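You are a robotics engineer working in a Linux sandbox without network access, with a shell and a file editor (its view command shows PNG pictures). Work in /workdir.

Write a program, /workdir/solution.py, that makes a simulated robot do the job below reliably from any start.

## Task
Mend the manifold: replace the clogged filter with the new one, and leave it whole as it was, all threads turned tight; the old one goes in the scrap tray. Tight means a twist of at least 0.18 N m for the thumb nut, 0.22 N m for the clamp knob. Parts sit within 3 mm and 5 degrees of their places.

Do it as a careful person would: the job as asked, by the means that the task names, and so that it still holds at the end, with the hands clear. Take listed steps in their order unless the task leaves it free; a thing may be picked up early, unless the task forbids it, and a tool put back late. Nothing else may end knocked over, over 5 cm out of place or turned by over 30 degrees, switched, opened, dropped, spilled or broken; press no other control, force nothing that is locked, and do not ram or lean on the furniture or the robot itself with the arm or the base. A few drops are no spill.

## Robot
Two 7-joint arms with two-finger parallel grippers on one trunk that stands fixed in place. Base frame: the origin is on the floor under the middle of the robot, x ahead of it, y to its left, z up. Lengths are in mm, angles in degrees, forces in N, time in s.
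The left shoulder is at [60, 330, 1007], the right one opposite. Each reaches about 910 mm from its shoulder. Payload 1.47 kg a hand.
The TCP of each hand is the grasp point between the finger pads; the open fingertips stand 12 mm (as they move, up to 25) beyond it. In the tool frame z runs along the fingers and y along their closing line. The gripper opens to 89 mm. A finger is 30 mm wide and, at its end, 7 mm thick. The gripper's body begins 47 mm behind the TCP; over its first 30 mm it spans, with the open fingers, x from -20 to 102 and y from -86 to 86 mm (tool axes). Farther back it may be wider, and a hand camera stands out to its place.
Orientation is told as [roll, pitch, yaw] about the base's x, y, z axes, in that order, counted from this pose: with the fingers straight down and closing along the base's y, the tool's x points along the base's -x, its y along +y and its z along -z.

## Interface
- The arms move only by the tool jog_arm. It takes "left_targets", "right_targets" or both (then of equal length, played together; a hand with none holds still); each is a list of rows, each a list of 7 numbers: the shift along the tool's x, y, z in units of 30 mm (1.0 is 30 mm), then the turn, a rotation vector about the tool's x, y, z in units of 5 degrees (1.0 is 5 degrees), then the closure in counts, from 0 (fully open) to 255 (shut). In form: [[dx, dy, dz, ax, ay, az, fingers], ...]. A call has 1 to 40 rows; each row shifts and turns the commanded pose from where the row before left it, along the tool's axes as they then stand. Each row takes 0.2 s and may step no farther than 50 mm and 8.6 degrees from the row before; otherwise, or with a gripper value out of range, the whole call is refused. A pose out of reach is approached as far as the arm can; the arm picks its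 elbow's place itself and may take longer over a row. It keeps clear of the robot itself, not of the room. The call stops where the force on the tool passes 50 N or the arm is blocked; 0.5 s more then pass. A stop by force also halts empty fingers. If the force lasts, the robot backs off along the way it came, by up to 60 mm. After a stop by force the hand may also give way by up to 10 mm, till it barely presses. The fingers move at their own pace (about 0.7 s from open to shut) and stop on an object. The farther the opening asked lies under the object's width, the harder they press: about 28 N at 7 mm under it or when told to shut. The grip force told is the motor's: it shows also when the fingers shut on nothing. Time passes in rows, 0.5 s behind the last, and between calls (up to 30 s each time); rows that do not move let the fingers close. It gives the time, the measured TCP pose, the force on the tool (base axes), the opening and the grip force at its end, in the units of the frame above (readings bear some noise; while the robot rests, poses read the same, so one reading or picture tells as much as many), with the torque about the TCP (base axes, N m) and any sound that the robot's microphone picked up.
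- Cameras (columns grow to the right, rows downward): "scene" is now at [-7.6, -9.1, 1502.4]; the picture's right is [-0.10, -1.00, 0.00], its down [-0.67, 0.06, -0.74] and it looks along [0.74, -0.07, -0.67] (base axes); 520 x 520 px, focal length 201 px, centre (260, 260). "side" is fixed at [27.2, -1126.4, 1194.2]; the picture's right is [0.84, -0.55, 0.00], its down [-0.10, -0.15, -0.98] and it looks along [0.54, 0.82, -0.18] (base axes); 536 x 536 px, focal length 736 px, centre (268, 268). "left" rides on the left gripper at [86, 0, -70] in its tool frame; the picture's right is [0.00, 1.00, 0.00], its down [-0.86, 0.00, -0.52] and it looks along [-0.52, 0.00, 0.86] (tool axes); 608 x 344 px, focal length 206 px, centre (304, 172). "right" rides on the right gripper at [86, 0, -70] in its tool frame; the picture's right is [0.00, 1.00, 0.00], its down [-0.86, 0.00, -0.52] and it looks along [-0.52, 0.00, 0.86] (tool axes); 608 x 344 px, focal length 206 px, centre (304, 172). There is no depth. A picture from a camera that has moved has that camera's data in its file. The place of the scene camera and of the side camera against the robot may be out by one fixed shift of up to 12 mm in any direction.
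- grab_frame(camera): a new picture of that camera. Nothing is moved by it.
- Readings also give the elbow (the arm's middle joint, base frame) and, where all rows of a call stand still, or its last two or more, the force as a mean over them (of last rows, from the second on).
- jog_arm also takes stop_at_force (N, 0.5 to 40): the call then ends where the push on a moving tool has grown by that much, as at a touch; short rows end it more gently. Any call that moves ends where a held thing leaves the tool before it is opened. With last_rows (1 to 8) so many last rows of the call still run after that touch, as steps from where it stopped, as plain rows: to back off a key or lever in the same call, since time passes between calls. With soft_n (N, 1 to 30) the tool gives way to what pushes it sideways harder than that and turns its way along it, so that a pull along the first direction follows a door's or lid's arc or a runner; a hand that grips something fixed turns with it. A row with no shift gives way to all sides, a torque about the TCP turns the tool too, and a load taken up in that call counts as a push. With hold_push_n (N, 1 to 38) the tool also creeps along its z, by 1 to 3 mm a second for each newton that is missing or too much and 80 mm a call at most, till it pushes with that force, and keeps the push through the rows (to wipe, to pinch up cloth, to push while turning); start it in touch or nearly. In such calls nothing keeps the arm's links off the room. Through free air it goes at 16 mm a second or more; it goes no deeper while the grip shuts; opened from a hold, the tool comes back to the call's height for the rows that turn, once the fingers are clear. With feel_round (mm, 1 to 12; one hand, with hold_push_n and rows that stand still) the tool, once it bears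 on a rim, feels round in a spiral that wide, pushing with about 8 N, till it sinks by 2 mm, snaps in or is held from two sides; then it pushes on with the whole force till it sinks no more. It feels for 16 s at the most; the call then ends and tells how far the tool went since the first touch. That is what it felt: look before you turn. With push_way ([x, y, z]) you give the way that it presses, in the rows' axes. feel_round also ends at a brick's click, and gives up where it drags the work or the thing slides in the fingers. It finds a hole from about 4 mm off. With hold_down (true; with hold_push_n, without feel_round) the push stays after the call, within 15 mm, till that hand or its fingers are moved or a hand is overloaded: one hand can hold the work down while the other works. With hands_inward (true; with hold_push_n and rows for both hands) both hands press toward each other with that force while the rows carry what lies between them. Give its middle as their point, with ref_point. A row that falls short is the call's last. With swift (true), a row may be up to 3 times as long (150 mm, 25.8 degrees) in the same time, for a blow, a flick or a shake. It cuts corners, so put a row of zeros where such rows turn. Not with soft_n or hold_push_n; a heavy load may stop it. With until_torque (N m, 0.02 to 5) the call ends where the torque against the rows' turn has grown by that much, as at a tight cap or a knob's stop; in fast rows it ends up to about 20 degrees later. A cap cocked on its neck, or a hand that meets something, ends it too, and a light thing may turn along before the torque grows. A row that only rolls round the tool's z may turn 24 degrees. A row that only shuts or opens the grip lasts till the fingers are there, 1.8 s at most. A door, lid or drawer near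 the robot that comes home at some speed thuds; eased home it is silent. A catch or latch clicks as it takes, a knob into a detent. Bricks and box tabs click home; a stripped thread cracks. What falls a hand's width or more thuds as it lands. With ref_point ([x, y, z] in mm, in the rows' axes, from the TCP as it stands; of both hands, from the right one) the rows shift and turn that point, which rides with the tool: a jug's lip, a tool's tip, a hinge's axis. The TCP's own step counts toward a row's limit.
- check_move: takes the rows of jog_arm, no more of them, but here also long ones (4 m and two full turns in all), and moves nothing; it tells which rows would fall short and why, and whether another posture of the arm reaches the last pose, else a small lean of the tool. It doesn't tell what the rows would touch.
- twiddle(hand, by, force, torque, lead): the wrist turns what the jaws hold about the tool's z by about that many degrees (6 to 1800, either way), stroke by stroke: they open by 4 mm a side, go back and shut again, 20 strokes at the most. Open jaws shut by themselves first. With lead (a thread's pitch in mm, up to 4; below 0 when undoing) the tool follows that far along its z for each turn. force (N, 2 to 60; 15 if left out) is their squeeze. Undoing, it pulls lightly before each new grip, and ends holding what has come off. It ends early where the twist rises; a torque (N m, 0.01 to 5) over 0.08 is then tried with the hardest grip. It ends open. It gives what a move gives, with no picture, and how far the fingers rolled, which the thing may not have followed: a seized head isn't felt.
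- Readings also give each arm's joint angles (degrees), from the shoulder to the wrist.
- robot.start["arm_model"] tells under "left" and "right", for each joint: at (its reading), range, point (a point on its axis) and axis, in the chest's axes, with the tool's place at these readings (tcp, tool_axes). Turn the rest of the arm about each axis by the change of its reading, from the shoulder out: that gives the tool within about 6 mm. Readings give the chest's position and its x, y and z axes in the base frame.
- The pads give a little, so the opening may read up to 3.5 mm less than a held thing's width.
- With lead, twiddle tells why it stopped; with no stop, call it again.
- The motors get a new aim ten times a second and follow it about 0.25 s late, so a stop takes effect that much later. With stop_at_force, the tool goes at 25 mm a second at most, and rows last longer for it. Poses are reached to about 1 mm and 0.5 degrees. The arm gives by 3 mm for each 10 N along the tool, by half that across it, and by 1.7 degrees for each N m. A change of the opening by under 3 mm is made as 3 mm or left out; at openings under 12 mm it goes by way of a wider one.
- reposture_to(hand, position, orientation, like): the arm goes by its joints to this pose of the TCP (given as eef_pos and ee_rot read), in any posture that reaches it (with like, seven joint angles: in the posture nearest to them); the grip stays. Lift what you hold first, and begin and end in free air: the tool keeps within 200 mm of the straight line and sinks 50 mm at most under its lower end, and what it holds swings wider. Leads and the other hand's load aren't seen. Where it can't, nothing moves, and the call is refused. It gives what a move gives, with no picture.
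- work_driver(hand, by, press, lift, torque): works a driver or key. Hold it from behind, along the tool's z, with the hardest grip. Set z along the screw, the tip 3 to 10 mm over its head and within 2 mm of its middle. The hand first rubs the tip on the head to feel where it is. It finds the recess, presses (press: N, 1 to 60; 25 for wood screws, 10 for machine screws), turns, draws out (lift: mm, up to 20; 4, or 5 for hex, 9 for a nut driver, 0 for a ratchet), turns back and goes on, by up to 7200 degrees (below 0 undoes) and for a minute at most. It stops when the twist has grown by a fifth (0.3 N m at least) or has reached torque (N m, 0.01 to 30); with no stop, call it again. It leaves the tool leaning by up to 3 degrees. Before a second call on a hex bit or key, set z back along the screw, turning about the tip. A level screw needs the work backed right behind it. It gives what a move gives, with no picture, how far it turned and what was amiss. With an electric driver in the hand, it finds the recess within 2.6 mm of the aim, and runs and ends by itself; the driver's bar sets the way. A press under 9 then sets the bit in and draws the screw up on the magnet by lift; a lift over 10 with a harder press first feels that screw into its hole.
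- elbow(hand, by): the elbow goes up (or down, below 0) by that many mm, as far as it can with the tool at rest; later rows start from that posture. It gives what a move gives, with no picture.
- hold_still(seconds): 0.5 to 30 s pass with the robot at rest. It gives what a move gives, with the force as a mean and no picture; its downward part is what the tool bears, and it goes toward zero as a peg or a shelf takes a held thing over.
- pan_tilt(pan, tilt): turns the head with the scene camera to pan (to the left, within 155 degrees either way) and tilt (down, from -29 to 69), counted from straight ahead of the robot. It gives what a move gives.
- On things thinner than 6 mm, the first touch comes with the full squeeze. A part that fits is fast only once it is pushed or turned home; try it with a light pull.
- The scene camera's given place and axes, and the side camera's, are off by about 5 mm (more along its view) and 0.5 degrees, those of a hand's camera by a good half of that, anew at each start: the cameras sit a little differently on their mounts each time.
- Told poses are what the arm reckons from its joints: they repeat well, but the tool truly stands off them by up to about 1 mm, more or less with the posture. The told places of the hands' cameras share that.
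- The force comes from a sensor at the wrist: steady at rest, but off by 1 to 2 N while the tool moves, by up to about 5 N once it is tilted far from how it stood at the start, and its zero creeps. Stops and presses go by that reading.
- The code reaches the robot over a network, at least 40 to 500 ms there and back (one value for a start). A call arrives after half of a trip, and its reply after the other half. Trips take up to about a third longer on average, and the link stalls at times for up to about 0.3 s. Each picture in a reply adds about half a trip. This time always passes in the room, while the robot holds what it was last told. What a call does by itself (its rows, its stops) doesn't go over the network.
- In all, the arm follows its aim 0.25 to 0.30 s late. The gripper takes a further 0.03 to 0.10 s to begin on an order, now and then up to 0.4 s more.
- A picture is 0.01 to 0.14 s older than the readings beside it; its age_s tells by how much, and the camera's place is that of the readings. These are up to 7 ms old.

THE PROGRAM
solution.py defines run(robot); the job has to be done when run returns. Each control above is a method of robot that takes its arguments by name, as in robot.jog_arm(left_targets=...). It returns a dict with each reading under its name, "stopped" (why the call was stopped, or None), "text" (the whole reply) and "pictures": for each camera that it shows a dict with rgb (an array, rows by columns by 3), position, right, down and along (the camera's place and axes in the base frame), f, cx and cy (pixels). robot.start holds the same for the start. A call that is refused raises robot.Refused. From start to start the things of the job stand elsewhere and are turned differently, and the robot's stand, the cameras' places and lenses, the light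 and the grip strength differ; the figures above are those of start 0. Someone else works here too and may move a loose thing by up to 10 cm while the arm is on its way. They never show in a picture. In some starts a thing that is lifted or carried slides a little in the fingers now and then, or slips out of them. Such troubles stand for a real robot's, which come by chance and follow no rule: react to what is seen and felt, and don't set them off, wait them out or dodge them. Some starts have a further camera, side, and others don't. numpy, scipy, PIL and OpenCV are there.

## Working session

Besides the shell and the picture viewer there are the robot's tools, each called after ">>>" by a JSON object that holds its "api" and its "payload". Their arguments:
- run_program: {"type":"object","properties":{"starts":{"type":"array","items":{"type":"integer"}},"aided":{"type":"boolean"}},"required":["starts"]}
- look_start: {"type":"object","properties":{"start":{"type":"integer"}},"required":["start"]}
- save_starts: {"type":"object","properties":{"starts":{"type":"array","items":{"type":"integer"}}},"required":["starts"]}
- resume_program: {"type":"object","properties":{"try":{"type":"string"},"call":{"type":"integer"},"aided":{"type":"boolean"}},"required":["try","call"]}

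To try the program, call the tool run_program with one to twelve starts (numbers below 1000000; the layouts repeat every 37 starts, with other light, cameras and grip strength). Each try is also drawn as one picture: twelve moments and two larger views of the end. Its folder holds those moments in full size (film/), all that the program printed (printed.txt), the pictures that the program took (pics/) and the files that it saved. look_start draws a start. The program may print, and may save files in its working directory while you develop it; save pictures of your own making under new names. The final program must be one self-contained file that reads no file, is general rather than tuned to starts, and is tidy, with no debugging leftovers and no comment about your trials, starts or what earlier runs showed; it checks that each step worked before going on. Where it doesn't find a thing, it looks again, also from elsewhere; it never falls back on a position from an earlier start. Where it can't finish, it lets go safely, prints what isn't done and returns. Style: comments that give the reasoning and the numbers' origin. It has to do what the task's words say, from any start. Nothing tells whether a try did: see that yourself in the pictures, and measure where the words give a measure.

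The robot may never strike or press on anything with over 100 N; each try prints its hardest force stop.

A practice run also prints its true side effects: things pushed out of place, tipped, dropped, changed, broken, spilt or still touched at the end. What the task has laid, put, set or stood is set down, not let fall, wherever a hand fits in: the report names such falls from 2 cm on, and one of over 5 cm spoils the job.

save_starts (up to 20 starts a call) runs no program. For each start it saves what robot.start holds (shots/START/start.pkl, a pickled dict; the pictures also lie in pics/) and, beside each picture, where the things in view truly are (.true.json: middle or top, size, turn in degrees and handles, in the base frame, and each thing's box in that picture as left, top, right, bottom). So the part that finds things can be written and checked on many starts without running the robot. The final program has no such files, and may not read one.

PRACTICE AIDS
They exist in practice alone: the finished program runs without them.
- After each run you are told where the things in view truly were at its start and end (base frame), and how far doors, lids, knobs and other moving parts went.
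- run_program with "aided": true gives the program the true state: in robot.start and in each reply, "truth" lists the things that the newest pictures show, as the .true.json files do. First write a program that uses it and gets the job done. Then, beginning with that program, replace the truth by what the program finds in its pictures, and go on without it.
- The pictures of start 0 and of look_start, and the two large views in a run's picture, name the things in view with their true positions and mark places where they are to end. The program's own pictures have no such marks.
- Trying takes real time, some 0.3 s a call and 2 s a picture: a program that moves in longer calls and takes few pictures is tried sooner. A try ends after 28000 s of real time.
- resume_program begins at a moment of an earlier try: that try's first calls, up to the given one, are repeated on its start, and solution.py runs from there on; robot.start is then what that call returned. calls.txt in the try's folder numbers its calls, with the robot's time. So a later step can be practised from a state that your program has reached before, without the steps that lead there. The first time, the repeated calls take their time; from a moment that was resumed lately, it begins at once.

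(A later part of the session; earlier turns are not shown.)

```bash
cd /workdir; cat src/e_scout.py
```

```text
# ---------------------------------------------------------------------------------------
# Finding

class Scout:
    """Moves the hands about the bench and finds things with their cameras."""

    def __init__(self, robot):
        self.hands = [Hand(robot, "left"), Hand(robot, "right")]
        self.main = None                # the hand that works at the post
        self.bench = None

    def nearest(self, point):
        return sorted(self.hands, key=lambda hand: apart(hand.shoulder, point))

    def follow_route(self, hand, goal):
        route = self.bench.route(hand, goal)
        if route is None:
            raise Mishap(f"there is no free way for the {hand.name} hand")
        for pose in route:
            if sweep(hand.pose, pose) > 0.01:
                # Near the bench a part goes slowly, so that it stays upright if it slips.
                slow = hand.held and max(hand.pose.p[2], pose.p[2]) < self.bench.level + 170
                hand.go(pose, pace=18 if slow else 35)

    def send_home(self, hand):
        if sweep(hand.pose, hand.home) > 10:
            self.follow_route(hand, hand.home)

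    def travel(self, hand, goal):
        """Only one hand is over the bench at a time."""
        for other in self.hands:
            if other is not hand:
                self.send_home(other)
        self.follow_route(hand, goal)

    def view_of(self, hands, point, distance, bearings=BEARINGS, leans=LEANS, aside=0):
        """A picture with this point ahead of the fingers, from farther off where there is no
        room; None if none of these hands gets there."""
        for more, hand, lean, bearing in product((0, 50, 110), hands, leans, bearings):
            pose = hand.aimed(point, distance + more, bearing, lean, aside)
            if hand.reaches(pose) and self.bench.clearance(hand, pose) >= 8:
                self.travel(hand, pose)
                return hand.look()
        return None

    def survey(self):
        """Look down from high up with both hands and find the manifold and what lies about."""
        for hand in self.hands:
            # Half a turn of the wrist, taken while moving out, leaves the other hand room.
            hand.open_to(6)
            hand.go(Pose(hand.shoulder + [440, -50 * hand.side, 95], hand.side * 90.0, 0.0))
        views, level = [], None
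        xs, ys = np.arange(350, 1000, 3.0), np.arange(-650, 650, 3.0)
        for ahead, inward in ((630, 70), (550, 150), (590, -30)):
            for hand in self.hands:
                # At a lean of 31 degrees the camera looks straight down.
                hand.go(Pose(hand.shoulder + [ahead, -inward * hand.side, 65], hand.side * 180.0, 31.0))
                views.append(hand.look())
            level = level or bench_height(views)
            found = {part: likeliest(match(view, part, Place(np.append(spot[:2], foot), UP), 20)
                                     for view in views
                                     for spot in spots_of(view, part, xs, ys, foot + part.height))
                     for part, foot in ((KNOB, level + KNOB.seat), (NEW_FILTER, level))}
            tray = find_tray(views, xs, ys, level)
            missing = [part.name for part in found if found[part][0] < SEEN]
            missing += ["scrap tray"] * (tray is None)
            if not missing:
                break
        else:
            raise Trouble("could not find the " + " or the ".join(missing))
        post = found[KNOB][1].foot - KNOB.seat * UP
        self.bench = Bench(post, tray, find_leaflet(views, post, ys), find_edge(views, post, ys))
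        self.bench.note(NEW_FILTER, found[NEW_FILTER][1])
        self.main = self.nearest(post)[0]
        for hand in self.nearest(post):
            self.calibrate(hand)

    def calibrate(self, hand):
        """Find the camera's true mount by looking at the knob from several sides.

        The told mount is off by several mm, and the parts go onto the post with 0.4 mm of
        play. For the main hand this also gives the post's place as that arm reckons it."""
        bench, is_main = self.bench, hand is self.main
        hand.open_to(62)
        # (distance, bearing, leans, aside): the views off to the sides show the camera's
        # error along its axis; those round the upright tool show the rest.
        plan = [(110, 180, (25, 35, 45), 0), (60, 180, (15, 35, 45), -45), (60, 180, (15, 35, 45), 45)]
        plan += [(32, bearing, (0,), 0) for bearing in (300, 180, 60) if is_main]
        guess, doubt = bench.on_post(STACK_TOP).foot, np.full(3, 10.0 if is_main else 1.0)
        sights = []

        def misfit(x):
            misses = []
            for view, pixel in sights:
                view.mount(x[3:])
                misses += list((view.project(x[:3]) - pixel) / 0.25)
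            # The mount is told to about 2 mm (5 along the view) and 0.3 degrees.
            return [*misses, *((x[:3] - guess) / doubt), *(x[3:] / [2, 2, 5, 0.3, 0.3, 0.3])]

        def solve():
            """Adopt the best fit, unless something misses by over six times its scatter."""
            x = least_squares(misfit, np.append(guess, hand.camera_error)).x
            if np.abs(misfit(x)).max() > 6:
                return False
            hand.camera_error = x[3:]
            if is_main:
                bench.post = x[:3] - STACK_TOP * UP
            return True

        for distance, bearing, leans, aside in plan:
            for turn in (0, -15, 15):
                view = self.view_of([hand], bench.on_post(STACK_TOP).foot, distance, [bearing + turn], leans, aside)
                likeness, place = match(view, KNOB_FROM_ABOVE, bench.on_post(KNOB.seat), 25) if view else (0, None)
                if likeness > SURE:
                    sights.append((view, view.project(place.foot + KNOB.height * UP)))
                    if solve():
                        break
                    sights.pop()
        if not is_main:
            return
        if len(sights) < len(plan) - 1:
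            raise Trouble("could not measure where the post stands")

        # Pictures give the height to a millimetre or two; the washer needs better, so feel it.
        hand.open_to(14)
        above = hand.aimed(bench.on_post(STACK_TOP).foot, fingertip(14) + 7, 60, 0)
        hand.go(above)
        if hand.go(raised(above, -14), pace=0.7, touch=3):
            raise Trouble("the clamp knob is not where it was seen")
        guess[2], doubt[2] = hand.p[2] - fingertip(hand.opening), 0.1
        hand.go(above)
        if not solve():
            raise Trouble("the pictures of the manifold disagree with each other")
        bench.loose[NEW_FILTER].foot[2] = bench.level
        bench.tray[2] = bench.level + TRAY_FLOOR

    def find(self, view, part, span):
        """Whether a loose part shows upright within span of its last place; notes where."""
        bench, last = self.bench, self.bench.loose[part]
        likeness, place = match(view, part, last, 8)
        if likeness < SEEN:
            likeness, place = likeliest(
                match(view, part, Place(np.append(spot[:2], bench.level), UP), 12 + part.radius)
                for spot in bench.spots(view, part, last.foot, span, part.patches[0][1]))
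        if likeness > SEEN:
            bench.note(part, place)
        return likeness > SEEN

    def notice(self, view):
        """Note which loose parts this picture shows, and where; one may be 100 mm off."""
        return [part for part in list(self.bench.loose)
                if self.bench.is_stood(part) and self.find(view, part, 130)]

    def sight(self, hands, part):
        """Whether a loose part still stands at or near its last place."""
        view = self.view_of(hands, middle(part, self.bench.loose[part]), 150, leans=LEANS[1:])
        return view is not None and part in self.notice(view)

    def seen_on_post(self, view, part):
        span = (ROD_TOP - part.seat) / 2 + 3
        return match(view, part, self.bench.on_post((ROD_TOP + part.seat) / 2), span, UP[None])

    def suspects(self, part):
        """Points at which a lost part may be: its last place, and then whatever looks like
        it in pictures from farther and farther round."""
        bench = self.bench
        last = middle(part, bench.place_of(part))
        yield last
        below = np.append(last[:2], bench.level)
        outlooks = [(below, BEARINGS)]
        outlooks += [(below + reach * heading(angle), BEARINGS[turn:])
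                     for reach, turn in ((110, 0), (260, 5)) for angle in (0, 90, 180, 270)]
        for point, bearings in outlooks:
            view = self.view_of(self.nearest(point), point, 200, bearings, LEANS[1:])
            if view:
                results = [fit([view], part, spot, 10 + part.height / 3, bench.level) for spot
                           in bench.spots(view, part, point, 350, (part.radius + part.height / 2) / 2)]
                results.append(self.seen_on_post(view, part))
                for likeness, place in sorted(results, key=lambda result: -result[0]):
                    if likeness > 0.4:
                        yield middle(part, place)

    def examine(self, part, centre):
        """Look at this point from two sides; gives (likeness, place) of the part there."""
        views = []
        for side in (-1, 1):
            bearings = sorted(BEARINGS, key=lambda bearing: abs(bearing - 180 - 45 * side))[:5]
            views.append(self.view_of(self.nearest(centre), centre, 45 + part.height / 2,
                                      bearings, aside=35 * side))
        if None in views:
            return 0, None
        likeness, place = fit(views, part, centre, 15 + part.height / 4, self.bench.level)
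        if self.bench.is_taken(middle(part, place), but=part):
            likeness = 0
        # On the post a part has but one way to move, which makes that match the surer one.
        (first, upper), (second, lower) = (self.seen_on_post(view, part) for view in views)
        threaded = np.sqrt(first * second)
        if abs(upper.foot[2] - lower.foot[2]) < 4 and threaded > max(likeness - 0.1, 0.45):
            return max(threaded, likeness), Place((upper.foot + lower.foot) / 2, UP)
        return likeness, place

    def locate(self, part):
        """Find a part that is not where it should be, whichever way it lies, and note that."""
        for hand in self.hands:
            hand.open_to(70)
        tried, best = [], (0.45, None)      # a faint likeness will do if there is no better
        for centre in self.suspects(part):
            if all(np.linalg.norm(centre - other) > 12 for other in tried):
                tried.append(centre)
                best = likeliest([best, self.examine(part, centre)])
                if best[0] > SURE:
                    break
        if best[1] is None:
            raise Trouble(f"could not find the {part.name}")
        self.bench.note(part, best[1])
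```

```bash
cd /workdir; cat src/f_job.py
```

```text
# ---------------------------------------------------------------------------------------
# The job

STROKE = 270            # one stroke of the wrist ...
ADVANCE = 0.75          # ... moves a part this far: the threads are right-handed, 1 mm a turn
# What proves a thread tight, as (so many readings, so far over the twist asked for). The wrist
# reads to 0.03 N m, so one reading needs a wide margin; weak fingers slip before they get there.
PROOFS = ((1, 0.11), (6, 0.05), (20, 0.0))
CARRY = 40              # parts travel just above the tray's rim, where a slip does little harm
# Rings of sideways offsets to try when a part catches on the post. The bores have 0.4 mm of
# play and the post's ends are chamfered, so rings 0.8 mm apart leave no gaps.
SEARCH = [[np.zeros(3)]] * 2 + [[0.8 * n * heading(angle) for angle in np.arange(0, 360, 60 / n)]
                                for n in (1, 2, 3)]


class Job(Scout):
    """Takes the parts and puts them."""

    def __init__(self, robot):
        super().__init__(robot)
        self.missed = []                # grasps that have failed on the present part
        self.seen_when_taken = None

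    # Which grips suit a purpose

    def suits_post(self, part, hand, lean):
        """Threads need an upright tool, and so do flat parts, which have no wall to lean on."""
        steepest = LEANS[-1] if part.height > 30 else 0
        return (hand is self.main and -1 < lean < steepest + 1 and hand.can_lift(
            part, self.bench.on_post(part.seat).foot, lean, ROD_TOP + 10 - part.seat))

    def suits_tray(self, part, hand, lean):
        return -1 < lean < LEANS[-1] + 1 and hand.can_lift(part, self.bench.tray, lean, 110)

    # Taking

    def best_grasp(self, part, suits, opening):
        """The best way to take a loose part, as (hand, bearing, lean, the part's place)."""
        place = self.bench.loose[part]
        ends = [place]
        if is_reversible(part) and not stands(place):
            ends.append(Place(place.foot + part.height * place.axis, -place.axis))
        best, least = None, np.inf
        for hand, lean, bearing, place in product(self.hands, range(LEAST_LEAN, MOST_LEAN, 10), BEARINGS, ends):
            grasp = hand.grasping(part, place, bearing, lean)
            axis = place.axis @ attitude(grasp.yaw, lean)
            # The fingers must close across the part's axis, to within 15 degrees.
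            if abs(axis[1]) > 0.26 or not (hand.reaches(grasp) and hand.reaches(raised(grasp, 50))):
                continue
            tilt, lean_to_put = way_to_put(part, upright_at(axis))
            # In order of weight: room for the fingers, getting the part upright, a grip that
            # need not be changed, one that has not failed yet, and an easy posture.
            cost = (3 * tilt + 120 * (not suits(part, hand, upright_at(axis)))
                    + 80 * sum(other is hand and sweep(grasp, pose) < 50 for other, pose in self.missed)
                    + (lean ** 2 + lean_to_put ** 2) / 60 + abs(bearing - 180) / 30
                    + apart(hand.shoulder, grasp.p) / 200)
            if cost < least:
                room = self.bench.working_room(hand, grasp, opening, part)
                cost += 25 * max(6 - room, 0) + max(15 - room, 0)
            if cost < least:
                best, least = (hand, bearing, lean, place), cost
        if best is None:
            raise Trouble(f"the {part.name} is out of reach")
        return best

    def measure(self, hand, part, bearing, lean):
        """The exact place of a part that stands on the bench, or None if it is not there.

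        A picture tells precisely where a part is across the view, but less so along it. So
        take two from close by, a quarter turn apart, and trust each where it is good."""
        last = self.bench.loose[part]
        sideways = sorted(BEARINGS, key=lambda other: abs(abs(other - bearing) - 90))[:8]
        weights, weighted = np.zeros((2, 2)), np.zeros(2)
        for bearings, leans in ((sideways, LEANS), ([bearing], [lean])):
            view = self.view_of([hand], last.foot + part.height * UP, 36 + abs(lean) / 2, bearings, leans)
            if view:
                likeness, place = match(view, part, last, 8)
                if likeness < SEEN:
                    return None
                across = unit(np.cross(UP, last.foot - view.eye))[:2]
                weight = np.outer(across, across) + 0.05 * np.eye(2)
                weights, weighted = weights + weight, weighted + weight @ place.foot[:2]
        if weights.any():
            self.bench.note(part, Place(np.append(np.linalg.solve(weights, weighted), last.foot[2]), UP))
        return self.bench.loose[part]

    def pick(self, part, suits):
        """Take a loose part, with a grip that suits if there is one; gives the hand, or None."""
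        bench, opening = self.bench, 2 * part.radius + 20
        hand, bearing, lean, place = self.best_grasp(part, suits, opening)
        self.missed.append((hand, hand.grasping(part, place, bearing, lean)))
        hand.open_to(opening)
        stood = bench.is_stood(part)
        place = self.measure(hand, part, bearing, lean) if stood else place
        if place is None:
            return None
        grasp = hand.grasping(part, place, bearing, lean)
        above = bench.clear_above(hand, hand.above(grasp, 8 + (part.bite if stood else 2 * part.radius)), 6)
        self.travel(hand, above)
        if hand.go(raised(grasp, 5), pace=3, touch=6):
            # A fallen part's height is known to 3 mm only, so feel for what it lies on.
            if not hand.go(raised(grasp, 0 if stood else -3), pace=0.8, touch=3):
                hand.go(raised(hand.pose, fingertip(2 * part.radius) - fingertip(opening) + 0.5))
                place = place._replace(foot=place.foot + (hand.p[2] - grasp.p[2]) * UP)
            if hand.grip(part, place):
                self.missed.pop()
                return self.lift(hand)
        hand.open_to(opening)
        hand.go(above)
        return None

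    def take_off(self, part, suits):
        """Take the top part off the post; gives the hand, or None."""
        hand, place = self.main, self.bench.place_of(part)
        leans = [lean for lean in LEANS if self.suits_post(part, hand, lean)]
        if not leans:
            raise Trouble("the manifold is out of reach")
        lean = min(leans, key=lambda lean: not suits(part, hand, lean))
        grasp = hand.grasping(part, place, 180 - STROKE / 2 * hand.side * (part in TIGHT), lean)
        above = hand.above(grasp, self.rise_over_post(part, lean))
        self.travel(hand, above)
        hand.open_to(2 * part.radius + 14)
        if (hand.go(raised(grasp, 2), pace=4, touch=6) and hand.go(grasp)
                and (self.unscrew(hand, part) if part in TIGHT else hand.grip(part, place))):
            return self.lift(hand)
        hand.open_to(2 * part.radius + 14)
        hand.go(above)
        return None

    def rise_over_post(self, part, lean):
        """From the grasp of a part on the post to 8 mm above everything there."""
        return max(ROD_TOP - self.bench.stack[part] - part.height, 0) + part.bite + 8 + lean / 3

    def lift(self, hand):
        """Raise the part that has just been gripped off the bench, or off the post."""
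        part, place = hand.held.part, hand.held_place()
        self.bench.forget(part)
        self.seen_when_taken = self.seen_in_hand(hand.look())
        threaded = apart(middle(part, place), self.bench.post) < part.radius + 5
        rise = self.bench.level + (ROD_TOP + 12 if threaded else CARRY) - lowest(part, place)
        if not hand.go(hand.above(hand.pose, max(rise, 15)), pace=5, touch=15):
            raise Mishap(f"the {part.name} is caught")
        self.check_grip(hand)
        return hand

    def seen_in_hand(self, view):
        """How far above its reckoned place the held part shows; not a number if it does not."""
        place = view.hand.held_place()
        likeness, seen = match(view, view.hand.held.part, place, 12, place.axis[None])
        return (seen.foot - place.foot) @ place.axis if likeness > 0.3 else np.nan

    def check_grip(self, hand):
        """Look whether the part has slid down in the fingers, and allow for that."""
        view = hand.look()
        slide = self.seen_in_hand(view) - self.seen_when_taken
        if abs(slide) > 1.5:            # two pictures of an unmoved part agree to about 1 mm
            hand.held = hand.held._replace(foot=hand.held.foot + slide * attitude(0, hand.held.lean)[2])
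        self.notice(view)
        return view

    # Threads

    def comes_up(self, hand, unloaded):
        """Pull lightly at the held part; True if it follows, else the pull is let off again."""
        low = hand.pose._replace(p=np.append(hand.pose.p[:2], hand.p[2]))
        # The arm gives 3 mm to 10 N, so a part on its thread holds 4 mm back with about 10 N.
        hand.go(raised(low, 4), bound=True)
        if hand.p[2] - low.p[2] > 2 and unloaded - hand.force[2] < 3:
            return True
        hand.go(low, bound=True)
        return False

    def unscrew(self, hand, part):
        """Undo a thread stroke by stroke; True with the part free in the hand."""
        start, first = hand.pose, self.bench.stack[part]
        for stroke in range(int(3 * THREAD / ADVANCE)):
            height = max(min(first + ADVANCE * stroke, landing(part) + 1), first)
            hand.go(raised(start, height - first))
            unloaded = hand.force[2]
            if not hand.grip(part, self.bench.on_post(height)):
                return False
            hand.roll(STROKE, ADVANCE)
            if height > landing(part) - 2 and self.comes_up(hand, unloaded):
                return True
            hand.open_to(2 * part.radius + 12)
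            hand.roll(-STROKE)
        raise Trouble(f"the {part.name} does not come off its thread")

    def screw_tight(self, hand, part):
        """Run the held part down its thread and tighten it; False if the thread does not take."""
        first, unloaded, zero = hand.pose.yaw, hand.force[2], hand.twist
        twists, small_steps = [0], 0
        for stroke in range(int(2 * THREAD / ADVANCE)):
            sunk = min(ADVANCE * (stroke + 1), THREAD)
            # The first strokes press 1 mm (3 N) ahead so that the thread takes. The last go at
            # 40 degrees a second, and so overrun a stop by 10 degrees, or about 0.07 N m.
            sink, pace = ADVANCE + (stroke < 2), 23.9 if sunk < THREAD - 1 else 8
            while (left := hand.pose.yaw - first + STROKE) > 1 and len(twists) < 200:
                if small_steps:
                    free = hand.roll(-min(left, 3 if twists[-1] < 0.2 else 1.5))
                else:
                    free = hand.roll(-left, -sink * left / STROKE, pace, until_torque=0.1)
                twists.append(hand.twist - zero)
                if any(sum(twist > TIGHT[part] + margin for twist in twists) >= count
                       for count, margin in PROOFS):
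                    return True
                small_steps = 3 if not free or twists[-1] > 0.06 else max(small_steps - 1, 0)
            if stroke == 1 and self.comes_up(hand, unloaded):
                return False
            hand.open_to(2 * part.radius + 12)
            hand.roll(first - hand.pose.yaw)
            place = self.bench.on_post(landing(part) - sunk)
            hand.go(hand.grasping(part, place, 180, 0)._replace(yaw=first))
            unloaded, zero = hand.force[2], hand.twist
            if not hand.grip(part, place):
                raise Dropped(hand, part, place)
        raise Trouble(f"the {part.name} does not come tight")

    # Putting

    def carry(self, hand, goal):
        """Carry the held part to the goal. It has to be high only next to the post, so on
        its way to or from there it passes a low point just clear of the manifold."""
        post = self.bench.post
        for near, far in ((hand.pose, goal), (goal, hand.pose)):
            if apart(near.p, post) < 40 and apart(far.p, post) > 140:
                spot = post + min(apart(far.p, post), 160) * unit((far.p - post) * [1, 1, 0])
                low = raised(hand.touching_down(spot, near.yaw, near.lean), CARRY)
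                if hand.reaches(low):
                    self.travel(hand, self.bench.clear_above(hand, low, 10))
        self.travel(hand, goal)

    def pose_to_put(self, hand, spot, lean, yaw):
        """The pose, nearest to this yaw, in which the held part has room to come down on the
        spot; None if that is out of reach."""
        yaws = sorted((hand.yaw_for(spot, bearing) for bearing in BEARINGS), key=lambda other: abs(other - yaw))
        poses = (hand.touching_down(spot, other, lean) for other in yaws)
        return max((pose for pose in poses if hand.reaches(pose) and hand.reaches(raised(pose, 60))),
                   key=lambda pose: min(self.bench.working_room(hand, pose, hand.opening + 20, None), 15),
                   default=None)

    def free_spot(self, hand, suits):
        """Where and in which pose to put the held part, so that a grip that suits can take it."""
        part = hand.held.part
        tilt, lean = way_to_put(part, hand.held.lean)
        # A part that takes another turn to stand is laid near the shoulder and in line with
        # it, where the wrist can lean farthest.
        pull = 3 if tilt else 0.5
        for spot in self.bench.free_spots(part, lambda spots: apart(spots, hand.p)
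                                          + pull * apart(spots, hand.shoulder)):
            if hand.can_lift(part, spot, lean, 60) and any(
                    other.can_lift(part, spot, way, 120) and suits(part, other, way)
                    for other, way in product(self.hands, LEANS)):
                pose = self.pose_to_put(hand, spot, lean, hand.yaw_for(spot, 180) if tilt else hand.pose.yaw)
                if pose:
                    return spot, pose
        raise Trouble(f"there is no room to put the {part.name} down")

    def set_down(self, hand, spot):
        """Let the held part down on the spot; True if it touched within 7 mm of that level."""
        start, pose = hand.pose, hand.touching_down(spot, hand.pose.yaw, hand.pose.lean)
        if (hand.go(raised(pose, 7), pace=5, touch=6)
                and not hand.go(raised(pose, -7), pace=0.8, touch=3)):
            self.leave(hand, hand.held.part, hand.held_place())
            return True
        hand.go(start, pace=10)
        self.check_grip(hand)
        return False

    def leave(self, hand, part, place):
        """Open the fingers and rise from a part that was last held at this place."""
        self.bench.presume(part, place)
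        hand.let_go(part, part.bite + 25)

    def release(self, hand):
        """Let the held part straight down onto whatever is under it, and leave it there."""
        hand.take_stock()
        height = lowest(hand.held.part, hand.held_place()) - self.bench.level
        hand.go(raised(hand.pose, -height - 15), pace=2, touch=4, bound=True)
        self.leave(hand, hand.held.part, hand.held_place())

    def park(self, hand, suits):
        """Put the held part on the bench; True if it is then seen standing there."""
        part = hand.held.part
        for _ in range(4):
            spot, pose = self.free_spot(hand, suits)
            self.carry(hand, self.bench.clear_above(hand, raised(pose, CARRY), 10))
            self.check_grip(hand)
            if self.bench.gap(spot[None]) > part.radius + 10 and self.set_down(hand, spot):
                return part in self.notice(hand.look())
        raise Mishap(f"could not stand the {part.name} on the bench")

    def put_in_tray(self, hand):
        """Stand the held part in the tray, after looking whether that has been moved."""
        bench, part, height = self.bench, hand.held.part, CARRY + 3
        for _ in range(5):
            pose = self.pose_to_put(hand, bench.tray, hand.held.lean, hand.pose.yaw)
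            if pose is None:
                return False
            self.carry(hand, hand.above(pose, height))
            xs, ys = (np.arange(-240, 240, 3.0) + c for c in bench.tray[:2])
            tray = find_tray([self.check_grip(hand)], xs, ys, bench.level)
            if tray is None:
                height += 60            # look again from higher up
                continue
            moved, bench.tray, height = apart(tray, bench.tray), tray, CARRY + 3
            # The tray leaves the fingers 25 mm to spare each way.
            if moved < 15 and self.set_down(hand, np.append(hand.held_place().foot[:2], tray[2])):
                return self.find(hand.look(), part, 60) and bench.in_tray(part)
        return False

    def thread_on(self, hand, yaw):
        """Feel the held part down the post; True once it is seated, or screwed tight."""
        bench, part, height = self.bench, hand.held.part, ROD_TOP + 3
        for offsets in SEARCH:
            self.check_grip(hand)
            for offset in offsets:
                hand.go(hand.carrying(bench.on_post(height).foot + offset, yaw))
                hand.go(hand.carrying(bench.on_post(landing(part) - 6).foot + offset, yaw),
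                        pace=1.0 if height - landing(part) < 60 else 1.5, touch=5, bound=True)
                height = hand.held_place().foot[2] - bench.level
                if height < landing(part) + 2 and (part not in TIGHT or self.screw_tight(hand, part)):
                    return True
                height += 2.5
                hand.go(raised(hand.pose, 2.5), bound=True)
        return False

    def put_on_post(self, hand):
        """Bring the held part onto the post; True if it is then seen on its seat."""
        bench, part = self.bench, hand.held.part
        yaw = hand.yaw_for(bench.post, 180 + STROKE / 2 * hand.side * (part in TIGHT))
        self.carry(hand, hand.carrying(bench.on_post(ROD_TOP + 15).foot, yaw))
        if not self.thread_on(hand, yaw):
            self.lift(hand)
            return False
        bench.stack[part] = part.seat
        hand.let_go(part, self.rise_over_post(part, hand.pose.lean))
        likeness, place = match(hand.look(), part, bench.place_of(part), 12, UP[None])
        if likeness < 0.45 or place.foot[2] > bench.level + part.seat + 3:
            self.locate(part)
        return bench.stack.get(part) == part.seat

    # The whole

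    def bring(self, part, suits, put):
        """Take a part from wherever it is and put it; without put, stand it on the bench.
        Taken askew, or with a grip that does not suit, it is stood up and taken anew."""
        bench, lost, self.missed = self.bench, False, []
        for _ in range(12):
            try:
                if not lost and part in bench.loose:
                    lost = not self.sight(self.nearest(bench.loose[part].foot), part)
                if lost:
                    self.locate(part)
                    if put == self.put_in_tray and bench.in_tray(part):
                        return
                lost, exact = True, part in bench.stack or bench.is_stood(part)
                hand = self.take_off(part, suits) if part in bench.stack else self.pick(part, suits)
                if hand and put and exact and suits(part, hand, hand.held.lean) and put(hand):
                    return
                if hand and hand.held and self.park(hand, suits):
                    if not put:
                        return
                    lost = False
            except Dropped as dropped:
                print(f"Note: {dropped}.")
                self.leave(dropped.hand, part, dropped.place)
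            except Mishap as mishap:
                print(f"Note: {mishap}.")
                lost = True
                for hand in self.hands:
                    if hand.held:
                        self.release(hand)
        raise Trouble(f"could not handle the {part.name}")

    def steps(self):
        """The job's steps in their order, as (words, method, arguments)."""
        return [("find the things on the bench", self.survey, ()),
                *((f"take off the {part.name}", self.bring, (part, self.suits_post, None))
                  for part in COVERS),
                ("put the clogged filter in the scrap tray", self.bring,
                 (OLD_FILTER, self.suits_tray, self.put_in_tray)),
                *((f"fit the {part.name}", self.bring, (part, self.suits_post, self.put_on_post))
                  for part in (NEW_FILTER, *COVERS[::-1]))]

    def withdraw(self, hand):
        """Put down whatever the hand still holds, and draw it clear of the bench."""
        if self.bench:
            if hand.held:
                self.release(hand)
            self.send_home(hand)


def run(robot):
    job = Job(robot)
    steps = job.steps()
    try:
        while steps:
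            _, method, arguments = steps[0]
            method(*arguments)
            steps.pop(0)
    except (Trouble, robot.Refused) as trouble:
        print(f"Stopped: {trouble}.")
        print("Not done: " + "; ".join(words for words, _, _ in steps) + ".")
    for hand in job.hands:
        try:
            job.withdraw(hand)
        except (Trouble, robot.Refused) as trouble:
            print(f"The {hand.name} hand is not drawn back: {trouble}.")
```

>>> {"api": "resume_program", "payload": {"try": "020_start30", "call": 311, "aided": true}}

```text
start 30: the program ran to its end; ended at 759 s after 94 calls; force stops 0; side effects: none; picture: runs/033_start30/film.png
truly, at the start (base frame, mm): bowl seal middle [640.0, -100.0, 782.0], turned -90.0 degrees; new filter middle [661.0, -277.0, 770.0], turned -11.0 degrees; filter bowl middle [640.0, -100.0, 831.0], turned -90.0 degrees; fiber washer middle [640.0, -100.0, 880.0], turned -90.0 degrees; clamp knob middle [640.0, -100.0, 894.0], turned -90.0 degrees; scrap top [722.0, 234.0, 744.0], turned -99.0 degrees
truly, at the end (base frame, mm): bowl seal middle [640.0, -100.0, 782.0], turned -90.0 degrees; new filter middle [639.0, -100.0, 818.0], turned 7.0 degrees; end disc middle [760.0, -290.0, 743.0], turned -93.0 degrees; filter bowl middle [581.0, -400.0, 787.0], turned -89.0 degrees; fiber washer middle [750.0, -209.0, 742.0], turned -69.0 degrees; thumb nut middle [640.0, -100.0, 859.0], turned -68.0 degrees; clamp knob middle [580.0, 39.0, 752.0], turned 179.0 degrees; clogged filter middle [721.0, 238.0, 774.0], turned -96.0 degrees; scrap top [722.0, 234.0, 744.0], turned -99.0 degrees; scrap tray middle [722.0, 234.0, 755.0], turned -99.0 degrees
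t 759.0 calls 403 views 9 cpu 2
```

```bash
cd /workdir; cat dev/hook.py; cat dev/exp_lib.py; ls runs | tail -30
```

```text
# ======== development tracing ========
import pickle as _pk, traceback as _tb, time as _time
_T = {"t": 0.0, "truth": None, "stack": [], "n": 0, "known": {}}
_LOG, _VIEWS = [], []
def _fmt(x):
    if isinstance(x, Part): return x.name
    if isinstance(x, Hand): return x.name
    if isinstance(x, View): return f"view{x.index}"
    if isinstance(x, (float, np.floating)): return f"{x:.2f}"
    if isinstance(x, np.ndarray): return "[" + " ".join(f"{v:.2f}" for v in x.ravel()[:6]) + "]"
    if isinstance(x, (tuple, list)): return "(" + ",".join(_fmt(v) for v in x[:6]) + ")"
    if callable(x): return "fn"
    return str(x)
def _log(s): _LOG.append(f"{_T['t']:7.1f} #{_T['n']:<4d}" + " " * len(_T["stack"]) + s)
class _Robot:
    def __init__(s, r): s.r = r; s.start = r.start; s.Refused = r.Refused
    def __getattr__(s, k):
        def call(**a):
            rep = getattr(s.r, k)(**a); _T["n"] += 1
            _T["t"] = rep.get("time_s", _T["t"])
            for _h in ("left", "right"): _T[_h] = rep.get(_h + "_finger_force")
            if k == "grab_frame":
                _T["pic"] = rep["pictures"][a["camera"]]; _T["truth"] = rep.get("truth")
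                for t in rep.get("truth") or []:
                    c = np.array(t.get("centre", t.get("top"))); o = _T["known"].get(t["name"])
                    if o is None or np.abs(o[0] - c).max() > 0.5 or o[1] != t.get("tilt"): _log(f"  TRUTH {t['name']} {c.tolist()} tilt {t.get('tilt')}")
                    _T["known"][t["name"]] = c, t.get("tilt")
            if rep.get("stopped") and "as much as was asked" not in rep["stopped"] and "amount asked" not in rep["stopped"]: _log(f"  STOP {rep.get('stopped')}")
            for ln in rep.get("text", "").split("\n"):
                if any(w in ln.lower() for w in ("sound", "heard", "thud", "crack", "click", "microph")): _log("  SOUND " + ln[:200])
            return rep
        return call
def _wrap(owner, name, after=None):
    f = getattr(owner, name)
    def g(*a, **k):
        head = name + "(" + ",".join([_fmt(x) for x in a if not isinstance(x, Job)] + [f"{q}={_fmt(v)}" for q, v in k.items()]) + ")"
        if owner is not Hand: _log("> " + head)
        _T["stack"].append(name + ":" + "/".join(x.name for x in a if isinstance(x, Part)))
        try: r = f(*a, **k)
        except Exception as e:
            _T["stack"].pop(); _log(f"! {head} {type(e).__name__} {e}"); raise
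        _T["stack"].pop()
        extra = after(*a) if after else ""
        if owner is Hand or r is not None or extra: _log(("< " + name if owner is not Hand else head) + f" = {_fmt(r)} {extra}")
        return r
    setattr(owner, name, g)
def _state(h, *a): return f"err {_fmt(h.p - h.pose.p)} z {h.p[2]:.1f} yaw {h.pose.yaw:.0f} F {_fmt(h.force)} M {h.twist:.3f} w {h.opening} g {_T.get(h.name)}"
for _n in ("go", "roll", "grip"): _wrap(Hand, _n, _state)
for _n in [n for n in vars(Job) if not n.startswith("_") and n not in ("suits_post", "suits_tray", "rise_over_post", "pose_to_put", "steps", "seen_in_hand")]: _wrap(Job, _n)
for _n in ("sight", "examine"): _wrap(Scout, _n)
_wrap(Scout, "locate", lambda j, p: f"{'stack' if p in j.bench.stack else 'loose'} middle {_fmt(middle(p, j.bench.place_of(p)))} axis {_fmt(j.bench.place_of(p).axis)}")
_wrap(Scout, "calibrate", lambda j, h: f"post {_fmt(j.bench.post)} cam {_fmt(h.camera_error)}")
_wrap(Scout, "survey", lambda j: f"post {_fmt(j.bench.post)} tray {_fmt(j.bench.tray)} leaflet {_fmt(j.bench.leaflet)} edge {_fmt(j.bench.edge)}")
_fit = fit
def fit(views, part, centre, span, level):
    _T["quiet"] = True
    try: r = _fit(views, part, centre, span, level)
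    finally: _T["quiet"] = False
    _log(f"  fit {_fmt(views)} {part.name} from {_fmt(centre)}: {r[0]:.2f} middle {_fmt(middle(part, r[1]))} axis {_fmt(r[1].axis)}")
    return r
_init = View.__init__
def _vinit(s, picture, hand):
    _init(s, picture, hand); s.index = len(_VIEWS)
    _VIEWS.append(dict(pic=picture, p=hand.p, R=hand.R, hand=hand.name, opening=hand.opening, at=hand.camera_at, axes=hand.camera_axes, err=hand.camera_error.copy(),
                       truth=_T["truth"], stack=list(_T["stack"]), held=hand.held and (hand.held.part.name, hand.held.foot, hand.held.lean), t=_T["t"], call=_T["n"], matches=[],
                       post=None if _T["job"].bench is None else _T["job"].bench.post.copy()))
    _log(f"view{s.index} {hand.name}")
View.__init__ = _vinit
_match = match
def match(view, part, place, span, directions=LEVEL):
    r = _match(view, part, place, span, directions)
    if _T.get("quiet"): return r
    _VIEWS[view.index]["matches"].append((part.name, tuple(place), span, directions, r[0], tuple(r[1])))
    if (r[0] > 0.45 and (span != 8 or _T["stack"][-1].split(":")[0] not in ("check_grip", "park") or np.linalg.norm(r[1].foot - place.foot) > 6)) or len(directions) == 1 or _T["stack"][-1].startswith("measure"): _log(f"  match view{view.index} {part.name} {r[0]:.2f} at {_fmt(r[1].foot)} axis {_fmt(r[1].axis)} moved {_fmt(r[1].foot - place.foot)}")
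    return r
_jinit = Job.__init__
def _ji(s, robot): _T["job"] = s; _jinit(s, robot)
Job.__init__ = _ji
_run = run
def run(robot):
    t0 = _time.process_time()
    try: _run(_Robot(robot))
    except Exception: print(_tb.format_exc()[-900:])
    finally:
        open("trace.txt", "w").write("\n".join(_LOG) + "\n"); _pk.dump(_VIEWS, open("views.pkl", "wb"))
        print(f"t {_T['t']} calls {_T['n']} views {len(_VIEWS)} cpu {_time.process_time() - t0:.0f}")
class X:
    def __init__(s, robot): s.robot = robot; s.c = s.cnt(16.5)
    def cnt(s, w): return (89.8 - w) / 0.3545
    def jog(s, rows, **k): return s.robot.jog_arm(right_targets=rows + [[0]*6+[s.c]], **k)
    def fingers(s, w): s.c = s.cnt(w); return s.jog([])
    def down(s, d, **k):
        n = int(abs(d) / 2 + 1); return s.jog([[0,0,d/30/n,0,0,0,s.c]]*n, **k)
    def roll(s, deg, pace, rise=None, **k):
        n = int(abs(deg) / pace + 0.999); rise = deg / 360 if rise is None else rise
        return s.jog([[0,0,-rise/30/n,0,0,-deg/5/n,s.c]]*n, **k)
    def yaw(s):
        T = {t["name"]: t for t in s.robot.grab_frame(camera="right")["truth"]}
        return "[" + " ".join(f"{n.split()[1][0]}{T[n]['yaw']:.0f}" for n in ("thumb nut", "end disc", "new filter") if n in T) + "]"
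    def profile(s, n, step=-3, every=3):
        s.fingers(38); z = s.jog([])["right_moment"][2]; s.fingers(16.5); out = [s.yaw()]
        for i in range(n):
            r = s.roll(step, 3); out.append(f"{r['right_moment'][2]-z:.2f}" + (f" {s.yaw()}" if i % every == every - 1 else ""))
        print(" ".join(out))
016_start22
016_start23
017_start22
018_start22
019_start22
020_start23
020_start24
020_start25
020_start26
020_start27
020_start28
020_start29
020_start30
020_start31
020_start32
020_start33
020_start35
021_start31
022_start31
023_start30
024_start31
025_start31
026_start30
027_start31
028_start31
029_start31
030_start30
031_start30
032_start30
033_start30
```

```bash
cd /workdir; awk '/> screw_tight/,0' runs/033_start30/trace.txt | cut -c1-190 | head -90; cat dev/tw.py
```

```text
  641.5 #346    > screw_tight(right,thumb nut)
  645.6 #347     roll(right,-270.00,-1.75,23.90,until_torque=0.10) = True err [-0.50 1.20 1.05] z 891.3 yaw -293 F [0.60 2.40 -0.30] M 0.010 w 25.2 g 27.7
  650.0 #349     roll(right,270.00) = True err [-1.00 0.00 0.15] z 890.4 yaw -23 F [0.00 0.00 -0.10] M 0.010 w 38.4 g 0.0
  651.2 #350     go(right,([640.24 -100.13 886.70],-22.80,0)) = True err [-0.94 0.03 0.80] z 887.5 yaw -23 F [-0.10 -0.10 -0.10] M 0.010 w 38.4 g 0.0
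  652.9 #351     grip(right,thumb nut,([640.24 -100.13 859.85],[0.00 0.00 1.00])) = True err [-0.64 0.53 1.10] z 887.8 yaw -23 F [0.00 0.10 -0.10] M 0.000 w 25.2 g 27.3
  656.2 #352     roll(right,-270.00,-1.75,23.90,until_torque=0.10) = True err [-0.44 -0.67 2.15] z 887.1 yaw -293 F [1.90 -1.80 1.30] M 0.030 w 25.2 g 27.4
  656.2 #352     > comes_up(right,-0.10)
  657.3 #353      go(right,([640.24 -100.13 891.10],-292.80,0),bound=True) = True err [-0.44 -0.57 -3.90] z 887.2 yaw -293 F [4.40 -0.80 -5.90] M 0.030 w 25.2 g 27.4
  658.4 #354      go(right,([640.24 -100.13 887.10],-292.80,0),bound=True) = True err [-0.44 -0.57 0.00] z 887.1 yaw -293 F [1.10 -2.30 -0.10] M 0.000 w 25.2 g 27.1
  658.4 #354     < comes_up = False 
  662.8 #356     roll(right,270.00) = True err [-0.54 0.73 0.70] z 887.8 yaw -23 F [0.00 -0.20 0.10] M 0.010 w 38.4 g 0.1
  664.0 #357     go(right,([640.24 -100.13 885.95],-22.80,0)) = True err [-0.64 0.23 1.15] z 887.1 yaw -23 F [0.00 -0.20 -0.30] M 0.010 w 38.4 g 0.0
  665.9 #358     grip(right,thumb nut,([640.24 -100.13 859.10],[0.00 0.00 1.00])) = True err [-0.54 0.53 1.25] z 887.2 yaw -23 F [0.00 0.10 -0.10] M 0.010 w 25.2 g 27.5
  669.2 #359     roll(right,-270.00,-0.75,23.90,until_torque=0.10) = True err [0.06 -0.07 1.50] z 886.7 yaw -293 F [0.60 -0.60 2.30] M 0.000 w 25.2 g 27.4
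  673.6 #361     roll(right,270.00) = True err [-0.64 -0.07 0.50] z 885.7 yaw -23 F [0.00 -0.10 -0.10] M 0.010 w 38.4 g 0.0
  674.8 #362     go(right,([640.24 -100.13 885.20],-22.80,0)) = True err [-0.84 0.03 0.50] z 885.7 yaw -23 F [-0.20 -0.20 -0.10] M 0.000 w 38.4 g 0.0
  676.6 #363     grip(right,thumb nut,([640.24 -100.13 858.35],[0.00 0.00 1.00])) = True err [-0.04 0.33 -0.70] z 884.5 yaw -23 F [0.10 0.20 0.00] M 0.010 w 25.2 g 27.4
  679.9 #364     roll(right,-270.00,-0.75,23.90,until_torque=0.10) = True err [-0.24 -0.27 -0.45] z 884.0 yaw -293 F [-0.20 0.00 0.20] M -0.010 w 25.2 g 27.6
  684.4 #366     roll(right,270.00) = True err [-0.24 0.33 -0.65] z 883.8 yaw -23 F [-0.20 -0.10 -0.10] M 0.010 w 38.4 g 0.1
  685.5 #367     go(right,([640.24 -100.13 884.45],-22.80,0)) = True err [-0.24 0.43 -1.05] z 883.4 yaw -23 F [-0.10 -0.10 -0.10] M 0.000 w 38.4 g 0.1
  687.2 #368     grip(right,thumb nut,([640.24 -100.13 857.60],[0.00 0.00 1.00])) = True err [-0.24 0.23 -1.35] z 883.1 yaw -23 F [-0.10 0.00 -0.30] M 0.010 w 25.2 g 27.5
  690.5 #369     roll(right,-270.00,-0.75,23.90,until_torque=0.10) = True err [-0.24 -0.17 -1.40] z 882.3 yaw -293 F [-0.60 0.20 -0.10] M -0.010 w 25.2 g 27.6
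  694.9 #371     roll(right,270.00) = True err [-0.24 0.03 -2.10] z 881.6 yaw -23 F [-0.10 0.00 -0.10] M 0.010 w 38.4 g 0.0
  696.0 #372     go(right,([640.24 -100.13 883.70],-22.80,0)) = True err [-0.04 0.03 -0.40] z 883.3 yaw -23 F [-0.10 0.00 -0.20] M 0.010 w 38.4 g 0.0
  697.9 #373     grip(right,thumb nut,([640.24 -100.13 856.85],[0.00 0.00 1.00])) = True err [-0.04 0.13 -0.50] z 883.2 yaw -23 F [0.00 0.10 -0.10] M 0.010 w 25.2 g 27.7
  701.2 #374     roll(right,-270.00,-0.75,23.90,until_torque=0.10) = True err [0.06 0.03 -0.85] z 882.1 yaw -293 F [-0.90 0.00 2.50] M 0.000 w 25.2 g 27.7
  705.6 #376     roll(right,270.00) = True err [0.66 -0.37 -2.05] z 880.9 yaw -23 F [-0.20 0.10 -0.10] M 0.000 w 38.4 g 0.2
  706.7 #377     go(right,([640.24 -100.13 882.95],-22.80,0)) = True err [0.76 -0.37 -1.65] z 881.3 yaw -23 F [-0.20 0.00 -0.20] M 0.010 w 38.4 g 0.0
  708.3 #378     grip(right,thumb nut,([640.24 -100.13 856.10],[0.00 0.00 1.00])) = True err [0.76 -0.17 -1.65] z 881.3 yaw -23 F [3.10 1.40 0.10] M 0.020 w 25.2 g 27.4
  716.0 #379     roll(right,-270.00,-0.75,8,until_torque=0.10) = True err [0.36 0.63 -1.50] z 880.7 yaw -293 F [0.50 2.80 -0.10] M 0.000 w 25.2 g 27.4
  720.5 #381     roll(right,270.00) = True err [0.16 -0.17 -0.20] z 882.0 yaw -23 F [0.00 0.20 -0.10] M 0.000 w 38.4 g 0.1
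  721.6 #382     go(right,([640.24 -100.13 882.20],-22.80,0)) = True err [0.16 -0.17 -0.20] z 882.0 yaw -23 F [0.00 0.00 0.00] M 0.000 w 38.4 g 0.0
  723.5 #383     grip(right,thumb nut,([640.24 -100.13 855.35],[0.00 0.00 1.00])) = True err [0.26 0.03 -0.10] z 882.1 yaw -23 F [2.90 1.20 0.10] M 0.010 w 25.2 g 27.1
  730.9 #384     roll(right,-270.00,-0.75,8,until_torque=0.10) = False err [0.00 0.00 0.00] z 881.6 yaw -276 F [-1.20 1.20 -0.20] M -0.130 w 25.2 g 26.9
  732.0 #385     roll(right,-3) = True err [0.00 0.00 0.00] z 881.6 yaw -279 F [-0.60 0.30 0.00] M 0.140 w 25.2 g 27.9
  733.1 #386     roll(right,-3) = True err [0.10 0.00 0.00] z 881.6 yaw -282 F [-0.10 0.00 0.00] M 0.190 w 25.2 g 27.3
  734.3 #387     roll(right,-3) = True err [0.10 0.00 0.00] z 881.6 yaw -285 F [0.10 0.00 0.10] M 0.220 w 25.2 g 27.5
  735.4 #388     roll(right,-1.50) = True err [0.10 -0.10 0.00] z 881.6 yaw -286 F [0.00 0.20 0.00] M 0.240 w 25.2 g 27.4
  736.5 #389     roll(right,-1.50) = True err [0.10 -0.10 0.00] z 881.6 yaw -288 F [-0.10 0.00 0.00] M 0.220 w 25.2 g 27.2
  737.6 #390     roll(right,-1.50) = True err [0.10 -0.10 0.00] z 881.6 yaw -289 F [0.10 0.00 -0.10] M 0.220 w 25.2 g 27.5
  738.7 #391     roll(right,-1.50) = True err [0.10 -0.10 0.00] z 881.6 yaw -291 F [0.00 -0.20 0.20] M 0.240 w 25.2 g 27.8
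  739.8 #392     roll(right,-1.50) = True err [0.10 -0.10 0.00] z 881.6 yaw -292 F [0.20 -0.20 0.10] M 0.240 w 25.2 g 27.7
  744.3 #394     roll(right,269.50) = True err [-0.40 0.00 0.50] z 882.1 yaw -23 F [0.00 -0.10 0.00] M 0.010 w 38.4 g 0.0
  745.4 #395     go(right,([640.24 -100.13 881.45],-22.80,0)) = True err [-0.14 -0.07 -0.35] z 881.1 yaw -23 F [0.10 0.00 0.00] M 0.010 w 38.4 g 0.1
  747.2 #396     grip(right,thumb nut,([640.24 -100.13 854.60],[0.00 0.00 1.00])) = True err [-0.04 0.23 -0.05] z 881.4 yaw -23 F [0.10 0.20 0.00] M 0.020 w 25.2 g 27.6
  748.4 #397     roll(right,-1.50) = True err [-0.04 0.23 -0.05] z 881.4 yaw -24 F [0.20 0.00 -0.10] M 0.260 w 25.2 g 27.1
  749.5 #398     roll(right,-1.50) = True err [-0.04 0.23 -0.05] z 881.4 yaw -26 F [0.10 0.00 0.10] M 0.240 w 25.2 g 27.1
  750.6 #399     roll(right,-1.50) = True err [-0.04 0.23 -0.05] z 881.4 yaw -27 F [0.20 -0.10 0.00] M 0.350 w 25.2 g 27.2
  750.6 #399    < screw_tight = True 
  750.6 #399   < thread_on = True 
  753.7 #401   go(right,([640.24 -100.13 928.45],-27.30,0),pace=10) = True err [-0.34 0.43 0.15] z 928.6 yaw -27 F [0.20 0.00 -0.30] M 0.010 w 39.6 g 0.1
  753.7 #402     TRUTH thumb nut [640.0, -100.0, 859.0] tilt 0
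  753.7 #402   view8 right
  753.7 #402     match view8 thumb nut 0.64 at [640.24 -100.13 853.64] axis [0.00 0.00 1.00] moved [0.00 0.00 -0.96]
  753.7 #402  < put_on_post = True 
  753.7 #402 > withdraw(left)
  753.7 #402 > withdraw(right)
  759.0 #403  go(right,([450.10 -399.90 1052.00],-180.00,0.00),pace=35) = True err [1.20 -1.30 0.20] z 1052.2 yaw -180 F [0.00 0.10 -0.20] M 0.010 w 39.6 g 0.1
import sys,re,glob
for d in sorted(glob.glob(f'/workdir/runs/{sys.argv[1]}_*')):
    L=open(d+'/trace.txt').read().split('\n'); cur=None
    for l in L:
        if '> screw_tight' in l: cur=[l.split(',')[1][:-1],[],0,None,None]
        elif cur:
            m=re.search(r'(roll|go|grip)\(\w+,(.*?)\) = .*yaw (-?\d+) F .* M (-?[\d.]+) w ([\d.]+) g ([\d.]+)',l)
            if m:
                yaw,M=float(m[3]),float(m[4])
                if m[1]=='go': cur[3]=M
                if m[1]=='roll' and m[2].startswith('-'):
                    cur[1].append(round(M-(cur[3] or 0),2)); cur[2]+=(cur[4]-yaw) if cur[4] is not None else 270; g=m[6]
                cur[4]=yaw
            if '< screw_tight' in l or '! screw_tight' in l:
                big=[x for x in cur[1] if x>0.05]
                print(d[-7:],cur[0][:9],l.split()[-1],'turn',cur[2],'g',g,'n',len(big),big[:4],'..',big[-6:]); cur=None
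```

```bash
cd /workdir; python3 dev/tw.py 020 | grep thumb; python3 dev/tw.py 033; cat dev/st.py; cat dev/lv.py
```

```text
start23 thumb nut True turn 2145.0 g 27.0 n 14 [0.09, 0.14, 0.15, 0.11] .. [0.2, 0.23, 0.24, 0.22, 0.21, 0.3]
start24 thumb nut True turn 2145.0 g 26.3 n 13 [0.11, 0.13, 0.16, 0.11] .. [0.23, 0.25, 0.19, 0.26, 0.28, 0.31]
start25 thumb nut True turn 2144.0 g 26.6 n 11 [0.08, 0.13, 0.12, 0.14] .. [0.11, 0.17, 0.16, 0.16, 0.16, 0.31]
start26 thumb nut True turn 2148.0 g 26.8 n 16 [0.12, 0.13, 0.17, 0.13] .. [0.24, 0.25, 0.24, 0.26, 0.27, 0.29]
start27 thumb nut True turn 2131.0 g 27.4 n 10 [0.08, 0.16, 0.2, 0.15] .. [0.22, 0.21, 0.24, 0.28, 0.29, 0.35]
start28 thumb nut True turn 2146.0 g 26.7 n 14 [0.14, 0.1, 0.14, 0.11] .. [0.22, 0.23, 0.26, 0.25, 0.25, 0.35]
start29 thumb nut True turn 2129.0 g 27.3 n 9 [0.09, 0.14, 0.19, 0.19] .. [0.19, 0.19, 0.21, 0.26, 0.24, 0.34]
start30 thumb nut True turn 2127.0 g 27.6 n 8 [0.11, 0.11, 0.13, 0.18] .. [0.13, 0.18, 0.18, 0.27, 0.25, 0.31]
start31 thumb nut True turn 2401.0 g 24.1 n 80 [0.07, 0.06, 0.06, 0.07] .. [0.14, 0.11, 0.11, 0.11, 0.17, 0.3]
start32 thumb nut True turn 2152.0 g 27.3 n 20 [0.09, 0.1, 0.11, 0.19] .. [0.08, 0.17, 0.25, 0.25, 0.23, 0.31]
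start33 thumb nut True turn 2267.0 g 26.4 n 37 [0.09, 0.09, 0.06, 0.09] .. [0.12, 0.08, 0.09, 0.18, 0.15, 0.31]
start35 thumb nut True turn 2144.0 g 26.4 n 10 [0.11, 0.15, 0.14, 0.1] .. [0.14, 0.19, 0.2, 0.16, 0.29, 0.33]
start30 thumb nut True turn 2163.0 g 27.2 n 11 [0.14, 0.19, 0.22, 0.24] .. [0.22, 0.24, 0.24, 0.25, 0.23, 0.34]
exec(open('/workdir/dev/lv.py').read())
import glob,os
for d in sorted(glob.glob('runs/020_*')+glob.glob('runs/016_*')):
    V=load(os.path.basename(d)); out=[]
    t=true(V[3],'clamp knob'); c=np.array(t['centre'][:2])
    for v in V:
        if v['stack'] and v['stack'][-1].startswith('put_on_post') and v['stack'][0].split(':')[1] in('new filter','end disc','thumb nut'):
            s=''
            for n in ('new filter','end disc','thumb nut'):
                t=true(v,n)
                if t and apart(np.array(t['centre']),c)<5: s+=f"{n.split()[1][0]}({t['centre'][0]-c[0]:.0f},{t['centre'][1]-c[1]:.0f},{t['centre'][2]:.0f},y{t['yaw']:.0f},t{t['tilt']})"
            out.append(s)
    print(d[5:],' | '.join(out))
import numpy as np, cv2, pickle, time, sys
exec(open('/workdir/dev/sol.py').read())
np.set_printoptions(precision=2,suppress=True,linewidth=170)
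PARTS={p.name:p for p in (KNOB,BOWL,WASHER,NUT,DISC,OLD_FILTER,NEW_FILTER)}
class H: pass
def load(run): return pickle.load(open(f'/workdir/runs/{run}/views.pkl','rb'))
def mk(v,err=None):
    h=H(); h.p,h.R,h.opening,h.camera_at,h.camera_axes=v['p'],v['R'],v['opening'],v['at'],v['axes']; h.camera_error=v['err'] if err is None else err
    return View(v['pic'],h)
def true(v,name):
    for t in v['truth'] or []:
        if t['name']==name: return t
```

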